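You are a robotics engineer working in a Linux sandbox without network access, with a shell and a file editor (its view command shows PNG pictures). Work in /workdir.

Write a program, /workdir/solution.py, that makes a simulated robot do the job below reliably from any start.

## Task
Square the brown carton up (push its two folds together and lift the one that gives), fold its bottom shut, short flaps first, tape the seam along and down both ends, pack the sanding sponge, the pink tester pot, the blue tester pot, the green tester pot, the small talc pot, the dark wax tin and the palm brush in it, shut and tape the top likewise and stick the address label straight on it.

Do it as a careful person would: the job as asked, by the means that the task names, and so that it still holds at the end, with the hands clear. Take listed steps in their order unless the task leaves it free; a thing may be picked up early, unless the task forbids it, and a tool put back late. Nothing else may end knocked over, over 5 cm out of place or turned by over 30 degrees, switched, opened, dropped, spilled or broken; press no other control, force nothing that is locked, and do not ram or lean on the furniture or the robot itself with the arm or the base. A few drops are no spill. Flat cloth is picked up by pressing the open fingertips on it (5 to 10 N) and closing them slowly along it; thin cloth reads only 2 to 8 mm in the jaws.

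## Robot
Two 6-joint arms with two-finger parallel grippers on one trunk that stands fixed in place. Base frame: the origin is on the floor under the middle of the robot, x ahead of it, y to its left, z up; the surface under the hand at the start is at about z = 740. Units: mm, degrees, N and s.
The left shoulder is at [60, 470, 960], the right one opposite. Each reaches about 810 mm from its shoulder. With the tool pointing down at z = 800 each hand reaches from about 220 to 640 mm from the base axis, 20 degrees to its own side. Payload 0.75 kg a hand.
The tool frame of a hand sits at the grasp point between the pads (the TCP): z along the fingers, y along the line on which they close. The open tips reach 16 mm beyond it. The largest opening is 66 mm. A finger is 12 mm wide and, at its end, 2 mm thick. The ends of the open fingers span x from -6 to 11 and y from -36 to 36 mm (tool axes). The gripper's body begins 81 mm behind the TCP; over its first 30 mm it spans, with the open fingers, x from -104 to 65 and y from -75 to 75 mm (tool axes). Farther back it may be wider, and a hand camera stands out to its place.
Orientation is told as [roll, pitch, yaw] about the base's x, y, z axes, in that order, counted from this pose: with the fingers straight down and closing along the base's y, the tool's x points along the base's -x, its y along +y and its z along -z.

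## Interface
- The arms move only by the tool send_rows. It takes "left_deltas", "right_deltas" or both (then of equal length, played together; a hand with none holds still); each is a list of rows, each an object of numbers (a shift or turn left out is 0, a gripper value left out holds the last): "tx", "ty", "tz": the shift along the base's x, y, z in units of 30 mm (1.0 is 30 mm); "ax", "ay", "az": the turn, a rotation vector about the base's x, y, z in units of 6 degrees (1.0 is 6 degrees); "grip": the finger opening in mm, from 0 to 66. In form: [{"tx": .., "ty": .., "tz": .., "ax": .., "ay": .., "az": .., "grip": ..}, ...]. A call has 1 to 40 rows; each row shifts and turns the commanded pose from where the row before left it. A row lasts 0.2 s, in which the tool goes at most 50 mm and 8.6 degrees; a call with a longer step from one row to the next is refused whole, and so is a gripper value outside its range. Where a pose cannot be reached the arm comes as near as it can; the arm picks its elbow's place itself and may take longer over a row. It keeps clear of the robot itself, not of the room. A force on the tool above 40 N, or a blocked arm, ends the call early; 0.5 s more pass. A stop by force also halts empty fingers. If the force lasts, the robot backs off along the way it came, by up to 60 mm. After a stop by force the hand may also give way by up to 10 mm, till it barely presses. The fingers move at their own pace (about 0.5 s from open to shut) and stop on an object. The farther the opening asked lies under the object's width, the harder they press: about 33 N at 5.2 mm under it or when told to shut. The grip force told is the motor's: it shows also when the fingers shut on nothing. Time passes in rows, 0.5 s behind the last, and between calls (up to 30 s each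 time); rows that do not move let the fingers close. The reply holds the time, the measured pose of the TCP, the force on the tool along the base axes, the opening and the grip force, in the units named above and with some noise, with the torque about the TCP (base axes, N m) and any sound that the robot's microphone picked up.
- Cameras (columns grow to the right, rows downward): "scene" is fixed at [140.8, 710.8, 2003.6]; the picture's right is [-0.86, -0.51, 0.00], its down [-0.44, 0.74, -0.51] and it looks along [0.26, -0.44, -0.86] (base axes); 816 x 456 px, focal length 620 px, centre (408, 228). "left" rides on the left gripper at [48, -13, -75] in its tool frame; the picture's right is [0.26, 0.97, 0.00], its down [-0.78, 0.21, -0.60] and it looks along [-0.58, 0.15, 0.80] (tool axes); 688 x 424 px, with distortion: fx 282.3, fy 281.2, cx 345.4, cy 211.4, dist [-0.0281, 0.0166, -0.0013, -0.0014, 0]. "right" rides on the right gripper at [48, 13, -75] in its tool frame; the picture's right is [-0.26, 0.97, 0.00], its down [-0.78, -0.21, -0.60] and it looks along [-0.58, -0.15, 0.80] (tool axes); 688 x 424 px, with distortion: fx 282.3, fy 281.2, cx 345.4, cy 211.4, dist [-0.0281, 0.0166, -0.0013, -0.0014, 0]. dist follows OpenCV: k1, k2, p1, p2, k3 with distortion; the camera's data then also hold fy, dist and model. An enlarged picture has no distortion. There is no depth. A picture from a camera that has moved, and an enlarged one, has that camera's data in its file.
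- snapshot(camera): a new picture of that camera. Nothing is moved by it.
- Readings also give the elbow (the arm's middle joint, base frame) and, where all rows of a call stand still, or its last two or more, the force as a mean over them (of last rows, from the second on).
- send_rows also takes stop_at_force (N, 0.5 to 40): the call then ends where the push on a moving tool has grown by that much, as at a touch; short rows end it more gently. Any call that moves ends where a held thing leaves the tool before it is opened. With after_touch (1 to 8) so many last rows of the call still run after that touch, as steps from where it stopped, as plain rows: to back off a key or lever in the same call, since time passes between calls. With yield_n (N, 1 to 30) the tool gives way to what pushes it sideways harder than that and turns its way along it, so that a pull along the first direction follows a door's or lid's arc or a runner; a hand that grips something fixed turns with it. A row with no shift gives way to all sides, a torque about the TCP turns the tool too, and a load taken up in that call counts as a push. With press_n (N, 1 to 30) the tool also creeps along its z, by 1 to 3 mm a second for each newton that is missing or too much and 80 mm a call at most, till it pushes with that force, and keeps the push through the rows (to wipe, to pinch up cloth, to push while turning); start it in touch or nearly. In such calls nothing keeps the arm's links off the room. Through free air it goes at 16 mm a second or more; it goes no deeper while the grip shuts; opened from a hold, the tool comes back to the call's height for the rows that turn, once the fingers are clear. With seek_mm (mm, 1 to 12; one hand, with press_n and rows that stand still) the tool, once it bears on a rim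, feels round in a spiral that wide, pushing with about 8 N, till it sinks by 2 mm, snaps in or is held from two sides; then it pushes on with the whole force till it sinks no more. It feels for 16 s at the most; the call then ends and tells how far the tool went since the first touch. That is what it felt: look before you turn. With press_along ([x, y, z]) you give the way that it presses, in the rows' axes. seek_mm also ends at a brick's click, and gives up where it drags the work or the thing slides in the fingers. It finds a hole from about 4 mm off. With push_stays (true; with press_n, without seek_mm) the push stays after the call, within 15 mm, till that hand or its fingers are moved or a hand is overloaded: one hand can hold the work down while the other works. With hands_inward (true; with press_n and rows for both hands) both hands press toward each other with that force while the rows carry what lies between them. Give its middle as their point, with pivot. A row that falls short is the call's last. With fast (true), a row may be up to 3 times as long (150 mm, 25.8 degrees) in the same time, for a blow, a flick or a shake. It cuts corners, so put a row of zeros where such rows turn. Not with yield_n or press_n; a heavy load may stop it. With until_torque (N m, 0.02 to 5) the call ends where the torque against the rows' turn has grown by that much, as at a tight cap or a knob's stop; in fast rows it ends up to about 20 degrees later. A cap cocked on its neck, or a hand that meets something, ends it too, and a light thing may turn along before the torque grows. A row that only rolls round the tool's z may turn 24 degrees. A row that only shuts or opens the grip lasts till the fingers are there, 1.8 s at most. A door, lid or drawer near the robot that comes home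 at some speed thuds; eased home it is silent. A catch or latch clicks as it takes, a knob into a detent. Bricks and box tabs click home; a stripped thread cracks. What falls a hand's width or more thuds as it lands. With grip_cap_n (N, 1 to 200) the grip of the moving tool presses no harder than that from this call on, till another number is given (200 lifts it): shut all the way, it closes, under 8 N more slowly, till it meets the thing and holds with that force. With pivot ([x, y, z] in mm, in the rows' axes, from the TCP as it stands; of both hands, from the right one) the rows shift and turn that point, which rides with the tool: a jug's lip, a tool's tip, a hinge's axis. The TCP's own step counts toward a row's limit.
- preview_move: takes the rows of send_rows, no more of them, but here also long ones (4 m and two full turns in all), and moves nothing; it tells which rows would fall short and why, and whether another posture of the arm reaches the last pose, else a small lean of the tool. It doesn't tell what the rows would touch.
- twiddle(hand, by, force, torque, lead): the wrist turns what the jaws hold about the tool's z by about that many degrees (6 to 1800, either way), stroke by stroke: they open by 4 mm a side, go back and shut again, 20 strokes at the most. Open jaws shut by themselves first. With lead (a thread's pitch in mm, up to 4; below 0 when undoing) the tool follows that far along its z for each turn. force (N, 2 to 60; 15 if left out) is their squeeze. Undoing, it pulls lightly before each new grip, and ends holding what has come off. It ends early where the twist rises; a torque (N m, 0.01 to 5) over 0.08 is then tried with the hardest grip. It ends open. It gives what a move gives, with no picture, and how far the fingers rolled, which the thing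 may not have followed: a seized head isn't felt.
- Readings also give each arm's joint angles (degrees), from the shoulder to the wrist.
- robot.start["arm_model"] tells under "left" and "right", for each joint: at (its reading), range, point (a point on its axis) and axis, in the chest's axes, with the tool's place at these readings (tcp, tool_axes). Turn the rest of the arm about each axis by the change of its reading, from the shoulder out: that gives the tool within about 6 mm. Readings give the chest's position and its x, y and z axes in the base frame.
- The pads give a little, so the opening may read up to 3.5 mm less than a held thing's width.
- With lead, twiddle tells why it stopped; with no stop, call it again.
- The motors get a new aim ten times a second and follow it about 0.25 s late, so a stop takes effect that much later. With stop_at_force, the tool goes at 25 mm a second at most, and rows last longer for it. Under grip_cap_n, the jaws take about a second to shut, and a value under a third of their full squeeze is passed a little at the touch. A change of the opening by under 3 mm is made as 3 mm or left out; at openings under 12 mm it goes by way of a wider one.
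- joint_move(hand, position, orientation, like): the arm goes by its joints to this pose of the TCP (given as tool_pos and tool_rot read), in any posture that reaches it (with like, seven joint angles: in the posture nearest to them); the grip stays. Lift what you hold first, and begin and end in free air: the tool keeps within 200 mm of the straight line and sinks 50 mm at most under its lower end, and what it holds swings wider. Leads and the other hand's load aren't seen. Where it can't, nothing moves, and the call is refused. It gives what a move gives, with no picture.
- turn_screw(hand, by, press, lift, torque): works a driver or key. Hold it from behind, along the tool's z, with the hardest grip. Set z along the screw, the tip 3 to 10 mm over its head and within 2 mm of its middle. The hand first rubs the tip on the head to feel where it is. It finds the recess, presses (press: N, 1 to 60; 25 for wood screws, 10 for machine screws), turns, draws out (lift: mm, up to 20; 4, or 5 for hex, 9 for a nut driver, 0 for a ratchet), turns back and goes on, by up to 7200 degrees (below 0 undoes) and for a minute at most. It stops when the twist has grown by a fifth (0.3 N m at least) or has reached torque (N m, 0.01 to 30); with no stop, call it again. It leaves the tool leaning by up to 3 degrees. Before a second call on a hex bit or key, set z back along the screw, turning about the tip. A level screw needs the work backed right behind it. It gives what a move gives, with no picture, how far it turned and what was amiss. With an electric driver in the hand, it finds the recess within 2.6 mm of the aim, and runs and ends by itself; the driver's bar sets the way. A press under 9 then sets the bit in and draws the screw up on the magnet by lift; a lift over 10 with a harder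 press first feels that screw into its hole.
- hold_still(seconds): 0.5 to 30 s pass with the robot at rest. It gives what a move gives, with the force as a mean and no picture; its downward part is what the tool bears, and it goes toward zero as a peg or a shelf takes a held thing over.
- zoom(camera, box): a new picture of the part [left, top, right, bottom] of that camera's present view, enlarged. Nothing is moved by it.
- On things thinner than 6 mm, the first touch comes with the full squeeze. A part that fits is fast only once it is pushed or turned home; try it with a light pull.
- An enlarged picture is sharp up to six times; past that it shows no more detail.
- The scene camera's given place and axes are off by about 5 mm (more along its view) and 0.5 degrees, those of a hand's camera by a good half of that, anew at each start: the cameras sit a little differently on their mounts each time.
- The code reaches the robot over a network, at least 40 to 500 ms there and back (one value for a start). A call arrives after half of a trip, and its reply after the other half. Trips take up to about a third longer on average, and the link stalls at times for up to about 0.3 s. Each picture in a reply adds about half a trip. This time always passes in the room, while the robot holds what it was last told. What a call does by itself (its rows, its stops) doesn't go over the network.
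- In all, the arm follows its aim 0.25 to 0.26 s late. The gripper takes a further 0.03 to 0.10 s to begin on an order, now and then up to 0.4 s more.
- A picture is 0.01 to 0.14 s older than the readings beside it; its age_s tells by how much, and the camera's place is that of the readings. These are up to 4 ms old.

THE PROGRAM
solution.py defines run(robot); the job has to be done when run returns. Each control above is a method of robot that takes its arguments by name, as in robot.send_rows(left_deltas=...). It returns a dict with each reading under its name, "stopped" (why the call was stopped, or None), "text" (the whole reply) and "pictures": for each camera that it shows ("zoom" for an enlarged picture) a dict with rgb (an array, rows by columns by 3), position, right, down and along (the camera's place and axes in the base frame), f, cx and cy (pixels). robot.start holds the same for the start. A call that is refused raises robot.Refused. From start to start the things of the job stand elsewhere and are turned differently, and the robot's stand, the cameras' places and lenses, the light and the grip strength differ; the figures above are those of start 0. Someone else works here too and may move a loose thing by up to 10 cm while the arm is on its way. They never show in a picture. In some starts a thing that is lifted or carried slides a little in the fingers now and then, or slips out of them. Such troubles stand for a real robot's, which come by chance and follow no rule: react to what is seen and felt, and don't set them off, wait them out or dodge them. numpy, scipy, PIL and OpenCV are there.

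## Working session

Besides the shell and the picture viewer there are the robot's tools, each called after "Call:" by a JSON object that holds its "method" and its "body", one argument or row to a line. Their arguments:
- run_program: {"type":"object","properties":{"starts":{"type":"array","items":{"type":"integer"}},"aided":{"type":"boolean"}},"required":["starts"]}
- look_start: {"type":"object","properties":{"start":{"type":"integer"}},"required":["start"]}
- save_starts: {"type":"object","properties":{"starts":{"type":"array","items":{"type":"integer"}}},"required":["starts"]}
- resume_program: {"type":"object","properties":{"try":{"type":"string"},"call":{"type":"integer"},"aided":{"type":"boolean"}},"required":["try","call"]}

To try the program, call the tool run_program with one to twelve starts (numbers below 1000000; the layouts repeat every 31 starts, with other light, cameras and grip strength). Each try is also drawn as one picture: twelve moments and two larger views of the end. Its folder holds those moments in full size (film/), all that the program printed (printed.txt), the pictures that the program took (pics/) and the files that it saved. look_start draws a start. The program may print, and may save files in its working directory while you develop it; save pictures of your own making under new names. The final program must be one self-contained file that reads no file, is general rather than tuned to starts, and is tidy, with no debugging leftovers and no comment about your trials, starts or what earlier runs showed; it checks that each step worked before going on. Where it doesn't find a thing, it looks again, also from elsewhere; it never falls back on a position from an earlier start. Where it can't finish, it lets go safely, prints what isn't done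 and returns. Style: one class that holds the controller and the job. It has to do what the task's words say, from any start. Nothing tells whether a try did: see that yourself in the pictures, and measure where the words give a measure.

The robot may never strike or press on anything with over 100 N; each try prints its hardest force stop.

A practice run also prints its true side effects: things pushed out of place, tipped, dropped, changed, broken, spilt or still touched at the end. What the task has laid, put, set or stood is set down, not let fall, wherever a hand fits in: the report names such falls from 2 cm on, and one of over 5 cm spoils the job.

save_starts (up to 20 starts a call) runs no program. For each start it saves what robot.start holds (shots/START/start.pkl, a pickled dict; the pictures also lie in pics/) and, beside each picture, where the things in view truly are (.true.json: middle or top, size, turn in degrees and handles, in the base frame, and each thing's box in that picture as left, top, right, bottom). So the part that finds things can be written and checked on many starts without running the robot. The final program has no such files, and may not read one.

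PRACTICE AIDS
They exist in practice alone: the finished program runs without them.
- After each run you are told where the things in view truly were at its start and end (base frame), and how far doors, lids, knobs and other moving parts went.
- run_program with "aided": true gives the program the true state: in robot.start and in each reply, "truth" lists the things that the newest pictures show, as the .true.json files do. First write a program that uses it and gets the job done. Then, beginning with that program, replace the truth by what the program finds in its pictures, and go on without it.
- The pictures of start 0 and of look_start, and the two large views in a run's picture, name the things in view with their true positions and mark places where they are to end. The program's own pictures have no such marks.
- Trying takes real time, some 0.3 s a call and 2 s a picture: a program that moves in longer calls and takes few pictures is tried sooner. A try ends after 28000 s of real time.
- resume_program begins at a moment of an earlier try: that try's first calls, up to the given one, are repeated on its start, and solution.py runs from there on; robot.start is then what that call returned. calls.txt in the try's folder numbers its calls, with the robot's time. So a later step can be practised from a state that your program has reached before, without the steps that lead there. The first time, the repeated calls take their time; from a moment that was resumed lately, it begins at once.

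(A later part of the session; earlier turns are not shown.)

Call:
{"method": "run_program", "body": {
  "starts": [0,4,6,19,9,13,3,11],
  "aided": true
}}

```text
start 0: the program ran to its end; ended at 1015 s after 489 calls; force stops 1, the hardest at 45 N; side effects: none; picture: runs/079_start0/film.png
truly, at the start (base frame, mm): brown carton middle [466.0, 40.0, 742.0], turned -84.0 degrees; sanding sponge middle [517.0, 231.0, 752.0], turned -39.0 degrees; brown carton inside top [417.0, 35.0, 828.0], turned -84.0 degrees; pink tester pot middle [483.0, 456.0, 762.0], turned 118.0 degrees; blue tester pot middle [331.0, 322.0, 762.0], turned 44.0 degrees; green tester pot middle [592.0, 429.0, 762.0], turned -174.0 degrees; small talc pot middle [499.0, 344.0, 762.0], turned -23.0 degrees; dark wax tin middle [393.0, 428.0, 753.0], turned -122.0 degrees; palm brush middle [426.0, 249.0, 761.0], turned -180.0 degrees; address label middle [571.0, -461.0, 815.0], turned -91.0 degrees; brown carton left bottom flap middle [368.0, 64.0, 749.0], turned to 0.0 degrees (shut 90.0, open 0.0); brown carton front bottom flap middle [368.0, 29.0, 742.0], turned to 0.0 degrees (shut 90.0, open 0.0); brown carton left wall middle [462.0, 75.0, 749.0], turned to 2.0 degrees (shut 90.0, open 0.0); brown carton back bottom flap middle [387.0, -140.0, 752.0], turned to 0.0 degrees (shut 90.0, open 0.0); brown carton back wall middle [486.0, -129.0, 752.0], turned to 178.0 degrees (shut 90.0, open 0.0); brown carton left top flap middle [557.0, 86.0, 749.0], turned to 0.0 degrees (shut 90.0, open 0.0)
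truly, at the end (base frame, mm): brown carton middle [475.0, 13.0, 797.0], turned -96.0 degrees; sanding sponge middle [341.0, -72.0, 760.0], turned 179.0 degrees; pink tester pot middle [322.0, -5.0, 768.0], turned 94.0 degrees; blue tester pot middle [445.0, -3.0, 767.0], turned 97.0 degrees; green tester pot middle [393.0, -2.0, 767.0], turned 97.0 degrees; small talc pot middle [357.0, 29.0, 765.0], turned -101.0 degrees; dark wax tin middle [435.0, -69.0, 760.0], turned 68.0 degrees; palm brush middle [422.0, 33.0, 767.0], turned -121.0 degrees; address label middle [571.0, -461.0, 815.0], turned -91.0 degrees; brown carton back top flap middle [289.0, 24.0, 894.0], turned to -17.2 degrees (shut 90.0, open 0.0); brown carton right top flap middle [379.0, -60.0, 847.0], turned to 92.3 degrees (shut 90.0, open 0.0); brown carton left top flap middle [397.0, 96.0, 849.0], turned to 90.2 degrees (shut 90.0, open 0.0); brown carton front top flap middle [490.0, 12.0, 894.0], turned to -19.9 degrees (shut 90.0, open 0.0); brown carton right wall middle [377.0, -103.0, 797.0], turned to 87.7 degrees (shut 90.0, open 0.0); brown carton left wall middle [400.0, 139.0, 797.0], turned to 87.7 degrees (shut 90.0, open 0.0); brown carton back wall middle [302.0, 23.0, 797.0], turned to 92.3 degrees (shut 90.0, open 0.0)
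truly, parts that move: brown carton left bottom flap turns from 90 (shut) to 0 (open) degrees: 0 at the start, -18.9 to 147.7 on the way, 89.7 at the end; brown carton front bottom flap turns from 90 (shut) to 0 (open) degrees: 0 at the start, -6.6 to 90.4 on the way, 90 at the end; brown carton left wall turns from 90 (shut) to 0 (open) degrees: 2 at the start, 2 to 135 on the way, 87.7 at the end; brown carton back bottom flap turns from 90 (shut) to 0 (open) degrees: 0 at the start, -1.5 to 90.4 on the way, 90 at the end; brown carton back wall turns from 90 (shut) to 0 (open) degrees: 178 at the start, 45 to 178 on the way, 92.3 at the end; brown carton left top flap turns from 90 (shut) to 0 (open) degrees: 0 at the start, -47.5 to 147.9 on the way, 90.2 at the end; brown carton right bottom flap turns from 90 (shut) to 0 (open) degrees: -0 at the start, -16 to 150.6 on the way, 89.7 at the end; brown carton right wall turns from 90 (shut) to 0 (open) degrees: 2 at the start, 2 to 135 on the way, 87.7 at the end
Trouble: stopped in row 3 (right hand): the arm w
Trouble: a short flap has sprung up again
Trouble: a short flap has sprung up again

start 4: the program ran to its end; ended at 430 s after 209 calls; force stops 0; side effects: none; picture: runs/079_start4/film.png
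truly, at the start (base frame, mm): sanding sponge middle [475.0, 435.0, 752.0], turned 151.0 degrees; brown carton inside top [297.0, 23.0, 828.0], turned -75.0 degrees; pink tester pot middle [547.0, 264.0, 762.0], turned -83.0 degrees; blue tester pot middle [547.0, 151.0, 762.0], turned 158.0 degrees; green tester pot middle [325.0, 410.0, 762.0], turned -167.0 degrees; small talc pot middle [248.0, 285.0, 762.0], turned 22.0 degrees; dark wax tin middle [356.0, 255.0, 753.0], turned -67.0 degrees; palm brush middle [450.0, 240.0, 761.0], turned -112.0 degrees; address label middle [444.0, -463.0, 815.0], turned -89.0 degrees; brown carton left wall middle [335.0, 70.0, 749.0], turned to 2.0 degrees (shut 90.0, open 0.0); brown carton left top flap middle [427.0, 95.0, 749.0], turned to 0.0 degrees (shut 90.0, open 0.0); brown carton left bottom flap middle [244.0, 44.0, 749.0], turned to 0.0 degrees (shut 90.0, open 0.0); brown carton front top flap middle [440.0, 62.0, 742.0], turned to 0.0 degrees (shut 90.0, open 0.0); brown carton front bottom flap middle [249.0, 10.0, 742.0], turned to 0.0 degrees (shut 90.0, open 0.0); brown carton back wall middle [390.0, -128.0, 752.0], turned to 178.0 degrees (shut 90.0, open 0.0); brown carton back top flap middle [485.0, -102.0, 752.0], turned to 0.0 degrees (shut 90.0, open 0.0)
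truly, at the end (base frame, mm): brown carton middle [430.0, 81.0, 742.0], turned -94.0 degrees; sanding sponge middle [475.0, 435.0, 752.0], turned 151.0 degrees; brown carton inside top [381.0, 85.0, 828.0], turned -94.0 degrees; pink tester pot middle [547.0, 264.0, 762.0], turned -83.0 degrees; blue tester pot middle [390.0, 352.0, 762.0], turned 158.0 degrees; green tester pot middle [325.0, 410.0, 762.0], turned -167.0 degrees; small talc pot middle [248.0, 285.0, 762.0], turned 22.0 degrees; dark wax tin middle [325.0, 247.0, 753.0], turned -37.0 degrees; palm brush middle [450.0, 240.0, 761.0], turned -112.0 degrees; address label middle [444.0, -463.0, 815.0], turned -89.0 degrees; carton leaflet middle [689.0, 190.0, 873.0], turned -90.0 degrees; red tape gun middle [411.0, -326.0, 769.0], turned 2.0 degrees; brown carton left wall middle [433.0, 116.0, 749.0], turned to 2.0 degrees (shut 90.0, open 0.0); brown carton back bottom flap middle [319.0, -80.0, 752.0], turned to 0.0 degrees (shut 90.0, open 0.0); brown carton left top flap middle [528.0, 109.0, 749.0], turned to 0.0 degrees (shut 90.0, open 0.0); brown carton right wall middle [414.0, -123.0, 745.0], turned to 2.0 degrees (shut 90.0, open 0.0)
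truly, parts that move: brown carton left wall turns from 90 (shut) to 0 (open) degrees: 2 at the start, 2 to 2 on the way, 2 at the end; brown carton left top flap turns from 90 (shut) to 0 (open) degrees: 0 at the start, 0 to 0 on the way, 0 at the end; brown carton left bottom flap turns from 90 (shut) to 0 (open) degrees: 0 at the start, 0 to 0 on the way, 0 at the end; brown carton front top flap turns from 90 (shut) to 0 (open) degrees: 0 at the start, 0 to 0 on the way, 0 at the end; brown carton front bottom flap turns from 90 (shut) to 0 (open) degrees: 0 at the start, 0 to 0.1 on the way, 0.1 at the end; brown carton back wall turns from 90 (shut) to 0 (open) degrees: 178 at the start, 178 to 178 on the way, 178 at the end; brown carton back top flap turns from 90 (shut) to 0 (open) degrees: 0 at the start, 0 to 0 on the way, 0 at the end; brown carton back bottom flap turns from 90 (shut) to 0 (open) degrees: 0 at the start, 0 to 0 on the way, 0 at the end
Trouble: the carton has not stayed square
Trouble: the carton has not stayed square
Trouble: the carton has not stayed square

start 6: the program ran to its end; ended at 481 s after 210 calls; force stops 2, the hardest at 40 N; side effects: none; picture: runs/079_start6/film.png
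truly, at the start (base frame, mm): sanding sponge middle [463.0, 418.0, 752.0], turned 6.0 degrees; brown carton inside top [242.0, -32.0, 828.0], turned -68.0 degrees; pink tester pot middle [306.0, 299.0, 762.0], turned 102.0 degrees; blue tester pot middle [436.0, 298.0, 762.0], turned -174.0 degrees; green tester pot middle [267.0, 189.0, 762.0], turned -129.0 degrees; small talc pot middle [331.0, 371.0, 762.0], turned 175.0 degrees; dark wax tin middle [218.0, 309.0, 753.0], turned -44.0 degrees; palm brush middle [396.0, 178.0, 761.0], turned -45.0 degrees; address label middle [447.0, -517.0, 815.0], turned -94.0 degrees; brown carton left top flap middle [362.0, 55.0, 749.0], turned to 0.0 degrees (shut 90.0, open 0.0); brown carton front top flap middle [379.0, 24.0, 742.0], turned to 0.0 degrees (shut 90.0, open 0.0); brown carton left wall middle [274.0, 19.0, 749.0], turned to 2.0 degrees (shut 90.0, open 0.0); brown carton left bottom flap middle [186.0, -17.0, 749.0], turned to 0.0 degrees (shut 90.0, open 0.0); brown carton back top flap middle [444.0, -133.0, 752.0], turned to 0.0 degrees (shut 90.0, open 0.0); brown carton back wall middle [353.0, -170.0, 752.0], turned to 178.0 degrees (shut 90.0, open 0.0); cross rail middle [362.0, 474.0, 746.0], turned 0.0 degrees
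truly, at the end (base frame, mm): brown carton middle [353.0, -118.0, 881.0], turned -39.0 degrees; sanding sponge middle [463.0, 418.0, 752.0], turned 6.0 degrees; brown carton inside top [407.0, -50.0, 931.0], turned -39.0 degrees; pink tester pot middle [306.0, 299.0, 762.0], turned 102.0 degrees; blue tester pot middle [436.0, 298.0, 762.0], turned -174.0 degrees; green tester pot middle [267.0, 189.0, 762.0], turned -129.0 degrees; small talc pot middle [331.0, 371.0, 762.0], turned 175.0 degrees; dark wax tin middle [218.0, 309.0, 753.0], turned -44.0 degrees; palm brush middle [337.0, 231.0, 761.0], turned -46.0 degrees; address label middle [447.0, -517.0, 815.0], turned -94.0 degrees; brown carton front bottom flap middle [357.0, -112.0, 980.0], turned to 9.4 degrees (shut 90.0, open 0.0); brown carton back bottom flap middle [466.0, 13.0, 980.0], turned to 1.2 degrees (shut 90.0, open 0.0); brown carton left bottom flap middle [347.0, -4.0, 934.0], turned to 88.5 degrees (shut 90.0, open 0.0); brown carton right bottom flap middle [472.0, -100.0, 934.0], turned to 89.2 degrees (shut 90.0, open 0.0); brown carton back wall middle [466.0, 14.0, 881.0], turned to 92.3 degrees (shut 90.0, open 0.0); brown carton left wall middle [314.0, 24.0, 881.0], turned to 87.7 degrees (shut 90.0, open 0.0)
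truly, parts that move: brown carton left top flap turns from 90 (shut) to 0 (open) degrees: 0 at the start, 0 to 0 on the way, 0 at the end; brown carton front top flap turns from 90 (shut) to 0 (open) degrees: 0 at the start, 0 to 0.2 on the way, 0.2 at the end; brown carton left wall turns from 90 (shut) to 0 (open) degrees: 2 at the start, 2 to 135 on the way, 87.7 at the end; brown carton left bottom flap turns from 90 (shut) to 0 (open) degrees: 0 at the start, -17.4 to 145.6 on the way, 88.5 at the end; brown carton back top flap turns from 90 (shut) to 0 (open) degrees: 0 at the start, 0 to 0 on the way, 0 at the end; brown carton back wall turns from 90 (shut) to 0 (open) degrees: 178 at the start, 45 to 178 on the way, 92.3 at the end; brown carton front bottom flap turns from 90 (shut) to 0 (open) degrees: 0 at the start, -9.4 to 19.5 on the way, 9.4 at the end; brown carton back bottom flap turns from 90 (shut) to 0 (open) degrees: 0 at the start, -1.4 to 3.3 on the way, 1.2 at the end
Trouble: the carton has not stayed square
Trouble: stopped in row 5 (left hand): the force 
Trouble: stopped in row 19 (right hand): the forc

start 19: the program ran to its end; ended at 371 s after 181 calls; force stops 0; side effects: none; picture: runs/079_start19/film.png
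truly, at the start (base frame, mm): sanding sponge middle [485.0, 250.0, 752.0], turned -97.0 degrees; brown carton inside top [230.0, 67.0, 828.0], turned -74.0 degrees; pink tester pot middle [224.0, 267.0, 762.0], turned 93.0 degrees; blue tester pot middle [309.0, 405.0, 762.0], turned 76.0 degrees; green tester pot middle [542.0, -66.0, 762.0], turned -38.0 degrees; small talc pot middle [223.0, 360.0, 762.0], turned -171.0 degrees; dark wax tin middle [324.0, 304.0, 753.0], turned 54.0 degrees; palm brush middle [411.0, 349.0, 761.0], turned -129.0 degrees; address label middle [401.0, -413.0, 815.0], turned -95.0 degrees; brown carton back wall middle [325.0, -82.0, 752.0], turned to 178.0 degrees (shut 90.0, open 0.0); brown carton back top flap middle [420.0, -54.0, 752.0], turned to 0.0 degrees (shut 90.0, open 0.0); brown carton front top flap middle [373.0, 109.0, 742.0], turned to 0.0 degrees (shut 90.0, open 0.0); brown carton left top flap middle [359.0, 142.0, 749.0], turned to 0.0 degrees (shut 90.0, open 0.0); brown carton left wall middle [268.0, 115.0, 749.0], turned to 2.0 degrees (shut 90.0, open 0.0); brown carton back bottom flap middle [231.0, -109.0, 752.0], turned to 0.0 degrees (shut 90.0, open 0.0); brown carton front bottom flap middle [183.0, 54.0, 742.0], turned to 0.0 degrees (shut 90.0, open 0.0)
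truly, at the end (base frame, mm): sanding sponge middle [409.0, 469.0, 752.0], turned -96.0 degrees; brown carton inside top [230.0, 67.0, 828.0], turned -74.0 degrees; pink tester pot middle [224.0, 267.0, 762.0], turned 93.0 degrees; blue tester pot middle [309.0, 405.0, 762.0], turned 76.0 degrees; green tester pot middle [542.0, -66.0, 762.0], turned -38.0 degrees; small talc pot middle [223.0, 360.0, 762.0], turned -171.0 degrees; dark wax tin middle [324.0, 304.0, 753.0], turned 54.0 degrees; palm brush middle [411.0, 349.0, 761.0], turned -129.0 degrees; address label middle [401.0, -413.0, 815.0], turned -95.0 degrees; brown carton back top flap middle [420.0, -54.0, 752.0], turned to 0.0 degrees (shut 90.0, open 0.0); red tape gun middle [360.0, -276.0, 769.0], turned 2.0 degrees; brown carton back wall middle [325.0, -82.0, 752.0], turned to 178.0 degrees (shut 90.0, open 0.0); brown carton right top flap middle [426.0, -89.0, 745.0], turned to -0.0 degrees (shut 90.0, open 0.0); label feeder middle [427.0, -415.0, 777.0], turned -95.0 degrees; brown carton right wall middle [335.0, -116.0, 745.0], turned to 2.0 degrees (shut 90.0, open 0.0); brown carton front top flap middle [373.0, 109.0, 742.0], turned to 0.0 degrees (shut 90.0, open 0.0)
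truly, parts that move: brown carton back wall turns from 90 (shut) to 0 (open) degrees: 178 at the start, 178 to 178 on the way, 178 at the end; brown carton back top flap turns from 90 (shut) to 0 (open) degrees: 0 at the start, 0 to 0 on the way, 0 at the end; brown carton front top flap turns from 90 (shut) to 0 (open) degrees: 0 at the start, 0 to 0 on the way, 0 at the end; brown carton left top flap turns from 90 (shut) to 0 (open) degrees: 0 at the start, 0 to 0 on the way, 0 at the end; brown carton left wall turns from 90 (shut) to 0 (open) degrees: 2 at the start, 2 to 2 on the way, 2 at the end; brown carton back bottom flap turns from 90 (shut) to 0 (open) degrees: 0 at the start, 0 to 0 on the way, 0 at the end; brown carton front bottom flap turns from 90 (shut) to 0 (open) degrees: 0 at the start, 0 to 0 on the way, 0 at the end; brown carton left bottom flap turns from 90 (shut) to 0 (open) degrees: 0 at the start, 0 to 0 on the way, 0 at the end
Trouble: the green tester pot is not to be seen
Trouble: the green tester pot is not where it see
Trouble: the green tester pot is not where it see

start 9: the program ran to its end; ended at 405 s after 204 calls; force stops 2, the hardest at 43 N; side effects: none; picture: runs/079_start9/film.png
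truly, at the start (base frame, mm): brown carton middle [427.0, 141.0, 742.0], turned -87.0 degrees; sanding sponge middle [427.0, 377.0, 752.0], turned 69.0 degrees; brown carton inside top [377.0, 139.0, 828.0], turned -87.0 degrees; pink tester pot middle [332.0, 340.0, 762.0], turned -96.0 degrees; blue tester pot middle [435.0, 478.0, 762.0], turned 137.0 degrees; green tester pot middle [331.0, 558.0, 762.0], turned 155.0 degrees; small talc pot middle [517.0, 519.0, 762.0], turned -69.0 degrees; dark wax tin middle [302.0, 414.0, 753.0], turned -56.0 degrees; palm brush middle [270.0, 278.0, 761.0], turned 70.0 degrees; address label middle [518.0, -369.0, 815.0], turned -87.0 degrees; brown carton back bottom flap middle [337.0, -34.0, 752.0], turned to 0.0 degrees (shut 90.0, open 0.0); brown carton front bottom flap middle [328.0, 136.0, 742.0], turned to 0.0 degrees (shut 90.0, open 0.0); brown carton left bottom flap middle [330.0, 171.0, 749.0], turned to 0.0 degrees (shut 90.0, open 0.0); brown carton back wall middle [436.0, -28.0, 752.0], turned to 178.0 degrees (shut 90.0, open 0.0); brown carton left wall middle [425.0, 176.0, 749.0], turned to 2.0 degrees (shut 90.0, open 0.0); brown carton back top flap middle [534.0, -23.0, 752.0], turned to 0.0 degrees (shut 90.0, open 0.0)
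truly, at the end (base frame, mm): brown carton middle [314.0, -71.0, 881.0], turned -26.0 degrees; sanding sponge middle [430.0, 369.0, 752.0], turned 132.0 degrees; brown carton inside top [352.0, 7.0, 931.0], turned -26.0 degrees; pink tester pot middle [332.0, 340.0, 762.0], turned -96.0 degrees; blue tester pot middle [453.0, 525.0, 762.0], turned 144.0 degrees; green tester pot middle [331.0, 558.0, 762.0], turned 155.0 degrees; small talc pot middle [517.0, 519.0, 762.0], turned -69.0 degrees; dark wax tin middle [302.0, 414.0, 753.0], turned -56.0 degrees; palm brush middle [418.0, 546.0, 761.0], turned 70.0 degrees; address label middle [518.0, -369.0, 815.0], turned -87.0 degrees; brown carton left bottom flap middle [284.0, 38.0, 932.0], turned to 91.7 degrees (shut 90.0, open 0.0); brown carton front bottom flap middle [330.0, -40.0, 963.0], turned to 53.4 degrees (shut 90.0, open 0.0); brown carton back bottom flap middle [381.0, 51.0, 963.0], turned to 53.1 degrees (shut 90.0, open 0.0); brown carton left wall middle [246.0, 59.0, 881.0], turned to 87.7 degrees (shut 90.0, open 0.0); brown carton right bottom flap middle [427.0, -27.0, 933.0], turned to 90.8 degrees (shut 90.0, open 0.0); brown carton back wall middle [396.0, 82.0, 881.0], turned to 92.3 degrees (shut 90.0, open 0.0)
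truly, parts that move: brown carton back bottom flap turns from 90 (shut) to 0 (open) degrees: 0 at the start, -1.3 to 90.3 on the way, 53.1 at the end; brown carton front bottom flap turns from 90 (shut) to 0 (open) degrees: 0 at the start, -12.2 to 90.3 on the way, 53.4 at the end; brown carton left bottom flap turns from 90 (shut) to 0 (open) degrees: 0 at the start, -17.4 to 149.8 on the way, 91.7 at the end; brown carton back wall turns from 90 (shut) to 0 (open) degrees: 178 at the start, 45 to 178 on the way, 92.3 at the end; brown carton left wall turns from 90 (shut) to 0 (open) degrees: 2 at the start, 2 to 135 on the way, 87.7 at the end; brown carton back top flap turns from 90 (shut) to 0 (open) degrees: 0 at the start, 0 to 0 on the way, 0 at the end; brown carton left top flap turns from 90 (shut) to 0 (open) degrees: 0 at the start, 0 to 0 on the way, 0 at the end; brown carton front top flap turns from 90 (shut) to 0 (open) degrees: 0 at the start, 0 to 0 on the way, 0 at the end
Trouble: stopped in row 5 (left hand): the force 
Trouble: stopped in row 18 (right hand): the forc
Trouble: the long flaps are not down

start 13: the program ran to its end; ended at 389 s after 193 calls; force stops 1, the hardest at 40 N; side effects: none; picture: runs/079_start13/film.png
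truly, at the start (base frame, mm): brown carton middle [497.0, 155.0, 742.0], turned -90.0 degrees; sanding sponge middle [635.0, 355.0, 752.0], turned -87.0 degrees; brown carton inside top [447.0, 155.0, 828.0], turned -90.0 degrees; pink tester pot middle [465.0, 517.0, 762.0], turned -90.0 degrees; blue tester pot middle [392.0, 321.0, 762.0], turned -49.0 degrees; green tester pot middle [542.0, 340.0, 762.0], turned -78.0 degrees; small talc pot middle [397.0, 482.0, 762.0], turned 75.0 degrees; dark wax tin middle [477.0, 430.0, 753.0], turned -98.0 degrees; palm brush middle [585.0, 459.0, 761.0], turned -68.0 degrees; address label middle [572.0, -360.0, 815.0], turned -90.0 degrees; brown carton back bottom flap middle [398.0, -15.0, 752.0], turned to 0.0 degrees (shut 90.0, open 0.0); brown carton front bottom flap middle [398.0, 155.0, 742.0], turned to 0.0 degrees (shut 90.0, open 0.0); brown carton left bottom flap middle [402.0, 190.0, 749.0], turned to 0.0 degrees (shut 90.0, open 0.0); brown carton back wall middle [497.0, -15.0, 752.0], turned to 178.0 degrees (shut 90.0, open 0.0); cross rail middle [512.0, 624.0, 746.0], turned 0.0 degrees; brown carton left wall middle [497.0, 190.0, 749.0], turned to 2.0 degrees (shut 90.0, open 0.0)
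truly, at the end (base frame, mm): brown carton middle [299.0, 18.0, 881.0], turned -87.0 degrees; sanding sponge middle [635.0, 355.0, 752.0], turned -87.0 degrees; brown carton inside top [385.0, 23.0, 931.0], turned -87.0 degrees; pink tester pot middle [465.0, 517.0, 762.0], turned -90.0 degrees; blue tester pot middle [392.0, 389.0, 762.0], turned -47.0 degrees; green tester pot middle [542.0, 340.0, 762.0], turned -78.0 degrees; small talc pot middle [397.0, 482.0, 762.0], turned 75.0 degrees; dark wax tin middle [477.0, 430.0, 753.0], turned -98.0 degrees; palm brush middle [585.0, 459.0, 761.0], turned -68.0 degrees; address label middle [572.0, -360.0, 815.0], turned -90.0 degrees; brown carton right bottom flap middle [391.0, -59.0, 933.0], turned to 90.8 degrees (shut 90.0, open 0.0); brown carton front bottom flap middle [298.0, 18.0, 980.0], turned to -0.4 degrees (shut 90.0, open 0.0); brown carton right wall middle [391.0, -102.0, 881.0], turned to 87.8 degrees (shut 90.0, open 0.0); brown carton back bottom flap middle [473.0, 20.0, 980.0], turned to -1.0 degrees (shut 90.0, open 0.0); brown carton left wall middle [380.0, 141.0, 881.0], turned to 87.8 degrees (shut 90.0, open 0.0); brown carton left bottom flap middle [380.0, 98.0, 932.0], turned to 91.4 degrees (shut 90.0, open 0.0)
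truly, parts that move: brown carton back bottom flap turns from 90 (shut) to 0 (open) degrees: 0 at the start, -1 to 0 on the way, -1 at the end; brown carton front bottom flap turns from 90 (shut) to 0 (open) degrees: 0 at the start, -1.2 to 0.1 on the way, -0.4 at the end; brown carton left bottom flap turns from 90 (shut) to 0 (open) degrees: 0 at the start, -18.6 to 149.8 on the way, 91.4 at the end; brown carton back wall turns from 90 (shut) to 0 (open) degrees: 178 at the start, 45 to 178 on the way, 93.7 at the end; brown carton left wall turns from 90 (shut) to 0 (open) degrees: 2 at the start, 2 to 135 on the way, 87.8 at the end; brown carton left top flap turns from 90 (shut) to 0 (open) degrees: 0 at the start, 0 to 0 on the way, 0 at the end; brown carton right wall turns from 90 (shut) to 0 (open) degrees: 2 at the start, 2 to 135 on the way, 87.8 at the end; brown carton right bottom flap turns from 90 (shut) to 0 (open) degrees: -0 at the start, -19.1 to 148.8 on the way, 90.8 at the end
Trouble: stopped in row 4 (right hand): the force
Trouble: the carton does not stay in its place
Trouble: a short flap has sprung up again

start 3: the program ran to its end; ended at 446 s after 197 calls; force stops 1, the hardest at 44 N; side effects: none; picture: runs/079_start3/film.png
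truly, at the start (base frame, mm): brown carton middle [418.0, 109.0, 742.0], turned -86.0 degrees; sanding sponge middle [488.0, 319.0, 752.0], turned -6.0 degrees; brown carton inside top [369.0, 105.0, 828.0], turned -86.0 degrees; pink tester pot middle [324.0, 516.0, 762.0], turned 64.0 degrees; blue tester pot middle [363.0, 295.0, 762.0], turned 177.0 degrees; green tester pot middle [240.0, 81.0, 762.0], turned 88.0 degrees; small talc pot middle [275.0, 312.0, 762.0], turned -33.0 degrees; dark wax tin middle [332.0, 414.0, 753.0], turned -13.0 degrees; palm brush middle [534.0, 476.0, 761.0], turned 103.0 degrees; address label middle [471.0, -411.0, 815.0], turned -90.0 degrees; brown carton back bottom flap middle [333.0, -68.0, 752.0], turned to 0.0 degrees (shut 90.0, open 0.0); brown carton back wall middle [431.0, -60.0, 752.0], turned to 178.0 degrees (shut 90.0, open 0.0); brown carton front bottom flap middle [320.0, 102.0, 742.0], turned to 0.0 degrees (shut 90.0, open 0.0); brown carton left bottom flap middle [321.0, 137.0, 749.0], turned to 0.0 degrees (shut 90.0, open 0.0); brown carton left wall middle [415.0, 144.0, 749.0], turned to 2.0 degrees (shut 90.0, open 0.0); brown carton back top flap middle [530.0, -53.0, 752.0], turned to 0.0 degrees (shut 90.0, open 0.0)
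truly, at the end (base frame, mm): brown carton middle [318.0, -86.0, 881.0], turned -31.0 degrees; sanding sponge middle [488.0, 319.0, 752.0], turned -6.0 degrees; brown carton inside top [363.0, -12.0, 931.0], turned -31.0 degrees; pink tester pot middle [324.0, 516.0, 762.0], turned 64.0 degrees; blue tester pot middle [378.0, 345.0, 762.0], turned -148.0 degrees; green tester pot middle [398.0, 483.0, 762.0], turned 148.0 degrees; small talc pot middle [275.0, 312.0, 762.0], turned -33.0 degrees; dark wax tin middle [332.0, 414.0, 753.0], turned -13.0 degrees; address label middle [471.0, -411.0, 815.0], turned -90.0 degrees; brown carton back bottom flap middle [405.0, 44.0, 977.0], turned to 24.0 degrees (shut 90.0, open 0.0); brown carton front bottom flap middle [336.0, -57.0, 963.0], turned to 53.2 degrees (shut 90.0, open 0.0); brown carton right bottom flap middle [434.0, -54.0, 932.0], turned to 91.4 degrees (shut 90.0, open 0.0); brown carton left bottom flap middle [298.0, 26.0, 933.0], turned to 90.0 degrees (shut 90.0, open 0.0); brown carton right wall middle [470.0, -77.0, 881.0], turned to 87.7 degrees (shut 90.0, open 0.0); brown carton left wall middle [262.0, 50.0, 881.0], turned to 87.7 degrees (shut 90.0, open 0.0); brown carton back wall middle [414.0, 59.0, 881.0], turned to 92.3 degrees (shut 90.0, open 0.0)
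truly, parts that move: brown carton back bottom flap turns from 90 (shut) to 0 (open) degrees: 0 at the start, -1.2 to 90.3 on the way, 24 at the end; brown carton back wall turns from 90 (shut) to 0 (open) degrees: 178 at the start, 45 to 178 on the way, 92.3 at the end; brown carton front bottom flap turns from 90 (shut) to 0 (open) degrees: 0 at the start, -1.4 to 90.4 on the way, 53.2 at the end; brown carton left bottom flap turns from 90 (shut) to 0 (open) degrees: 0 at the start, -18.6 to 148.1 on the way, 90 at the end; brown carton left wall turns from 90 (shut) to 0 (open) degrees: 2 at the start, 2 to 135 on the way, 87.7 at the end; brown carton back top flap turns from 90 (shut) to 0 (open) degrees: 0 at the start, 0 to 0 on the way, 0 at the end; brown carton left top flap turns from 90 (shut) to 0 (open) degrees: 0 at the start, 0 to 0 on the way, -0 at the end; brown carton right bottom flap turns from 90 (shut) to 0 (open) degrees: -0 at the start, -20 to 150.3 on the way, 91.4 at the end
Trouble: stopped in row 5 (left hand): the force 
Trouble: the long flaps are not down
Trouble: a hand has missed its flap

start 11: the program ran to its end; ended at 510 s after 226 calls; force stops 0; side effects: none; picture: runs/079_start11/film.png
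truly, at the start (base frame, mm): brown carton middle [411.0, 27.0, 742.0], turned -82.0 degrees; sanding sponge middle [585.0, 229.0, 752.0], turned -102.0 degrees; brown carton inside top [362.0, 20.0, 828.0], turned -82.0 degrees; pink tester pot middle [473.0, 328.0, 762.0], turned 84.0 degrees; blue tester pot middle [422.0, 233.0, 762.0], turned -136.0 degrees; green tester pot middle [376.0, 329.0, 762.0], turned -69.0 degrees; small talc pot middle [486.0, 448.0, 762.0], turned 139.0 degrees; dark wax tin middle [368.0, 420.0, 753.0], turned -72.0 degrees; palm brush middle [653.0, 337.0, 761.0], turned -95.0 degrees; address label middle [530.0, -466.0, 815.0], turned -96.0 degrees; brown carton front bottom flap middle [313.0, 13.0, 742.0], turned to 0.0 degrees (shut 90.0, open 0.0); brown carton left bottom flap middle [312.0, 49.0, 749.0], turned to 0.0 degrees (shut 90.0, open 0.0); brown carton left wall middle [406.0, 62.0, 749.0], turned to 2.0 degrees (shut 90.0, open 0.0); brown carton back bottom flap middle [337.0, -155.0, 752.0], turned to 0.0 degrees (shut 90.0, open 0.0); brown carton back wall middle [435.0, -141.0, 752.0], turned to 178.0 degrees (shut 90.0, open 0.0); brown carton front top flap middle [509.0, 41.0, 742.0], turned to 0.0 degrees (shut 90.0, open 0.0)
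truly, at the end (base frame, mm): brown carton middle [267.0, -177.0, 881.0], turned -45.0 degrees; sanding sponge middle [562.0, 390.0, 752.0], turned 50.0 degrees; brown carton inside top [329.0, -115.0, 931.0], turned -45.0 degrees; pink tester pot middle [473.0, 328.0, 762.0], turned 84.0 degrees; blue tester pot middle [339.0, 252.0, 762.0], turned -136.0 degrees; green tester pot middle [376.0, 329.0, 762.0], turned -69.0 degrees; small talc pot middle [486.0, 448.0, 762.0], turned 139.0 degrees; dark wax tin middle [368.0, 420.0, 753.0], turned -72.0 degrees; palm brush middle [653.0, 337.0, 761.0], turned -95.0 degrees; address label middle [530.0, -466.0, 815.0], turned -96.0 degrees; brown carton back bottom flap middle [401.0, -52.0, 978.0], turned to -11.9 degrees (shut 90.0, open 0.0); brown carton left bottom flap middle [275.0, -63.0, 932.0], turned to 90.5 degrees (shut 90.0, open 0.0); brown carton back wall middle [395.0, -59.0, 881.0], turned to 92.1 degrees (shut 90.0, open 0.0); brown carton front bottom flap middle [288.0, -156.0, 969.0], turned to 42.8 degrees (shut 90.0, open 0.0); brown carton left wall middle [245.0, -31.0, 881.0], turned to 87.9 degrees (shut 90.0, open 0.0); brown carton right bottom flap middle [387.0, -173.0, 930.0], turned to 93.9 degrees (shut 90.0, open 0.0)
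truly, parts that move: brown carton front bottom flap turns from 90 (shut) to 0 (open) degrees: 0 at the start, -14.5 to 75.3 on the way, 42.8 at the end; brown carton left bottom flap turns from 90 (shut) to 0 (open) degrees: 0 at the start, -18.6 to 148.3 on the way, 90.5 at the end; brown carton left wall turns from 90 (shut) to 0 (open) degrees: 2 at the start, 2 to 135 on the way, 87.9 at the end; brown carton back bottom flap turns from 90 (shut) to 0 (open) degrees: 0 at the start, -29 to 1.1 on the way, -11.9 at the end; brown carton back wall turns from 90 (shut) to 0 (open) degrees: 178 at the start, 45 to 178 on the way, 92.1 at the end; brown carton front top flap turns from 90 (shut) to 0 (open) degrees: 0 at the start, 0 to 0 on the way, 0 at the end; brown carton left top flap turns from 90 (shut) to 0 (open) degrees: 0 at the start, 0 to 0 on the way, -0 at the end; brown carton right bottom flap turns from 90 (shut) to 0 (open) degrees: -0 at the start, -18.9 to 154.2 on the way, 93.9 at the end
Trouble: the carton has not stayed square
Trouble: a short flap has sprung up again
Trouble: the carton is not to be seen
```

```bash
cd /workdir; ls runs | tail -8
```

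```text
079_start0
079_start11
079_start13
079_start19
079_start3
079_start4
079_start6
079_start9
```

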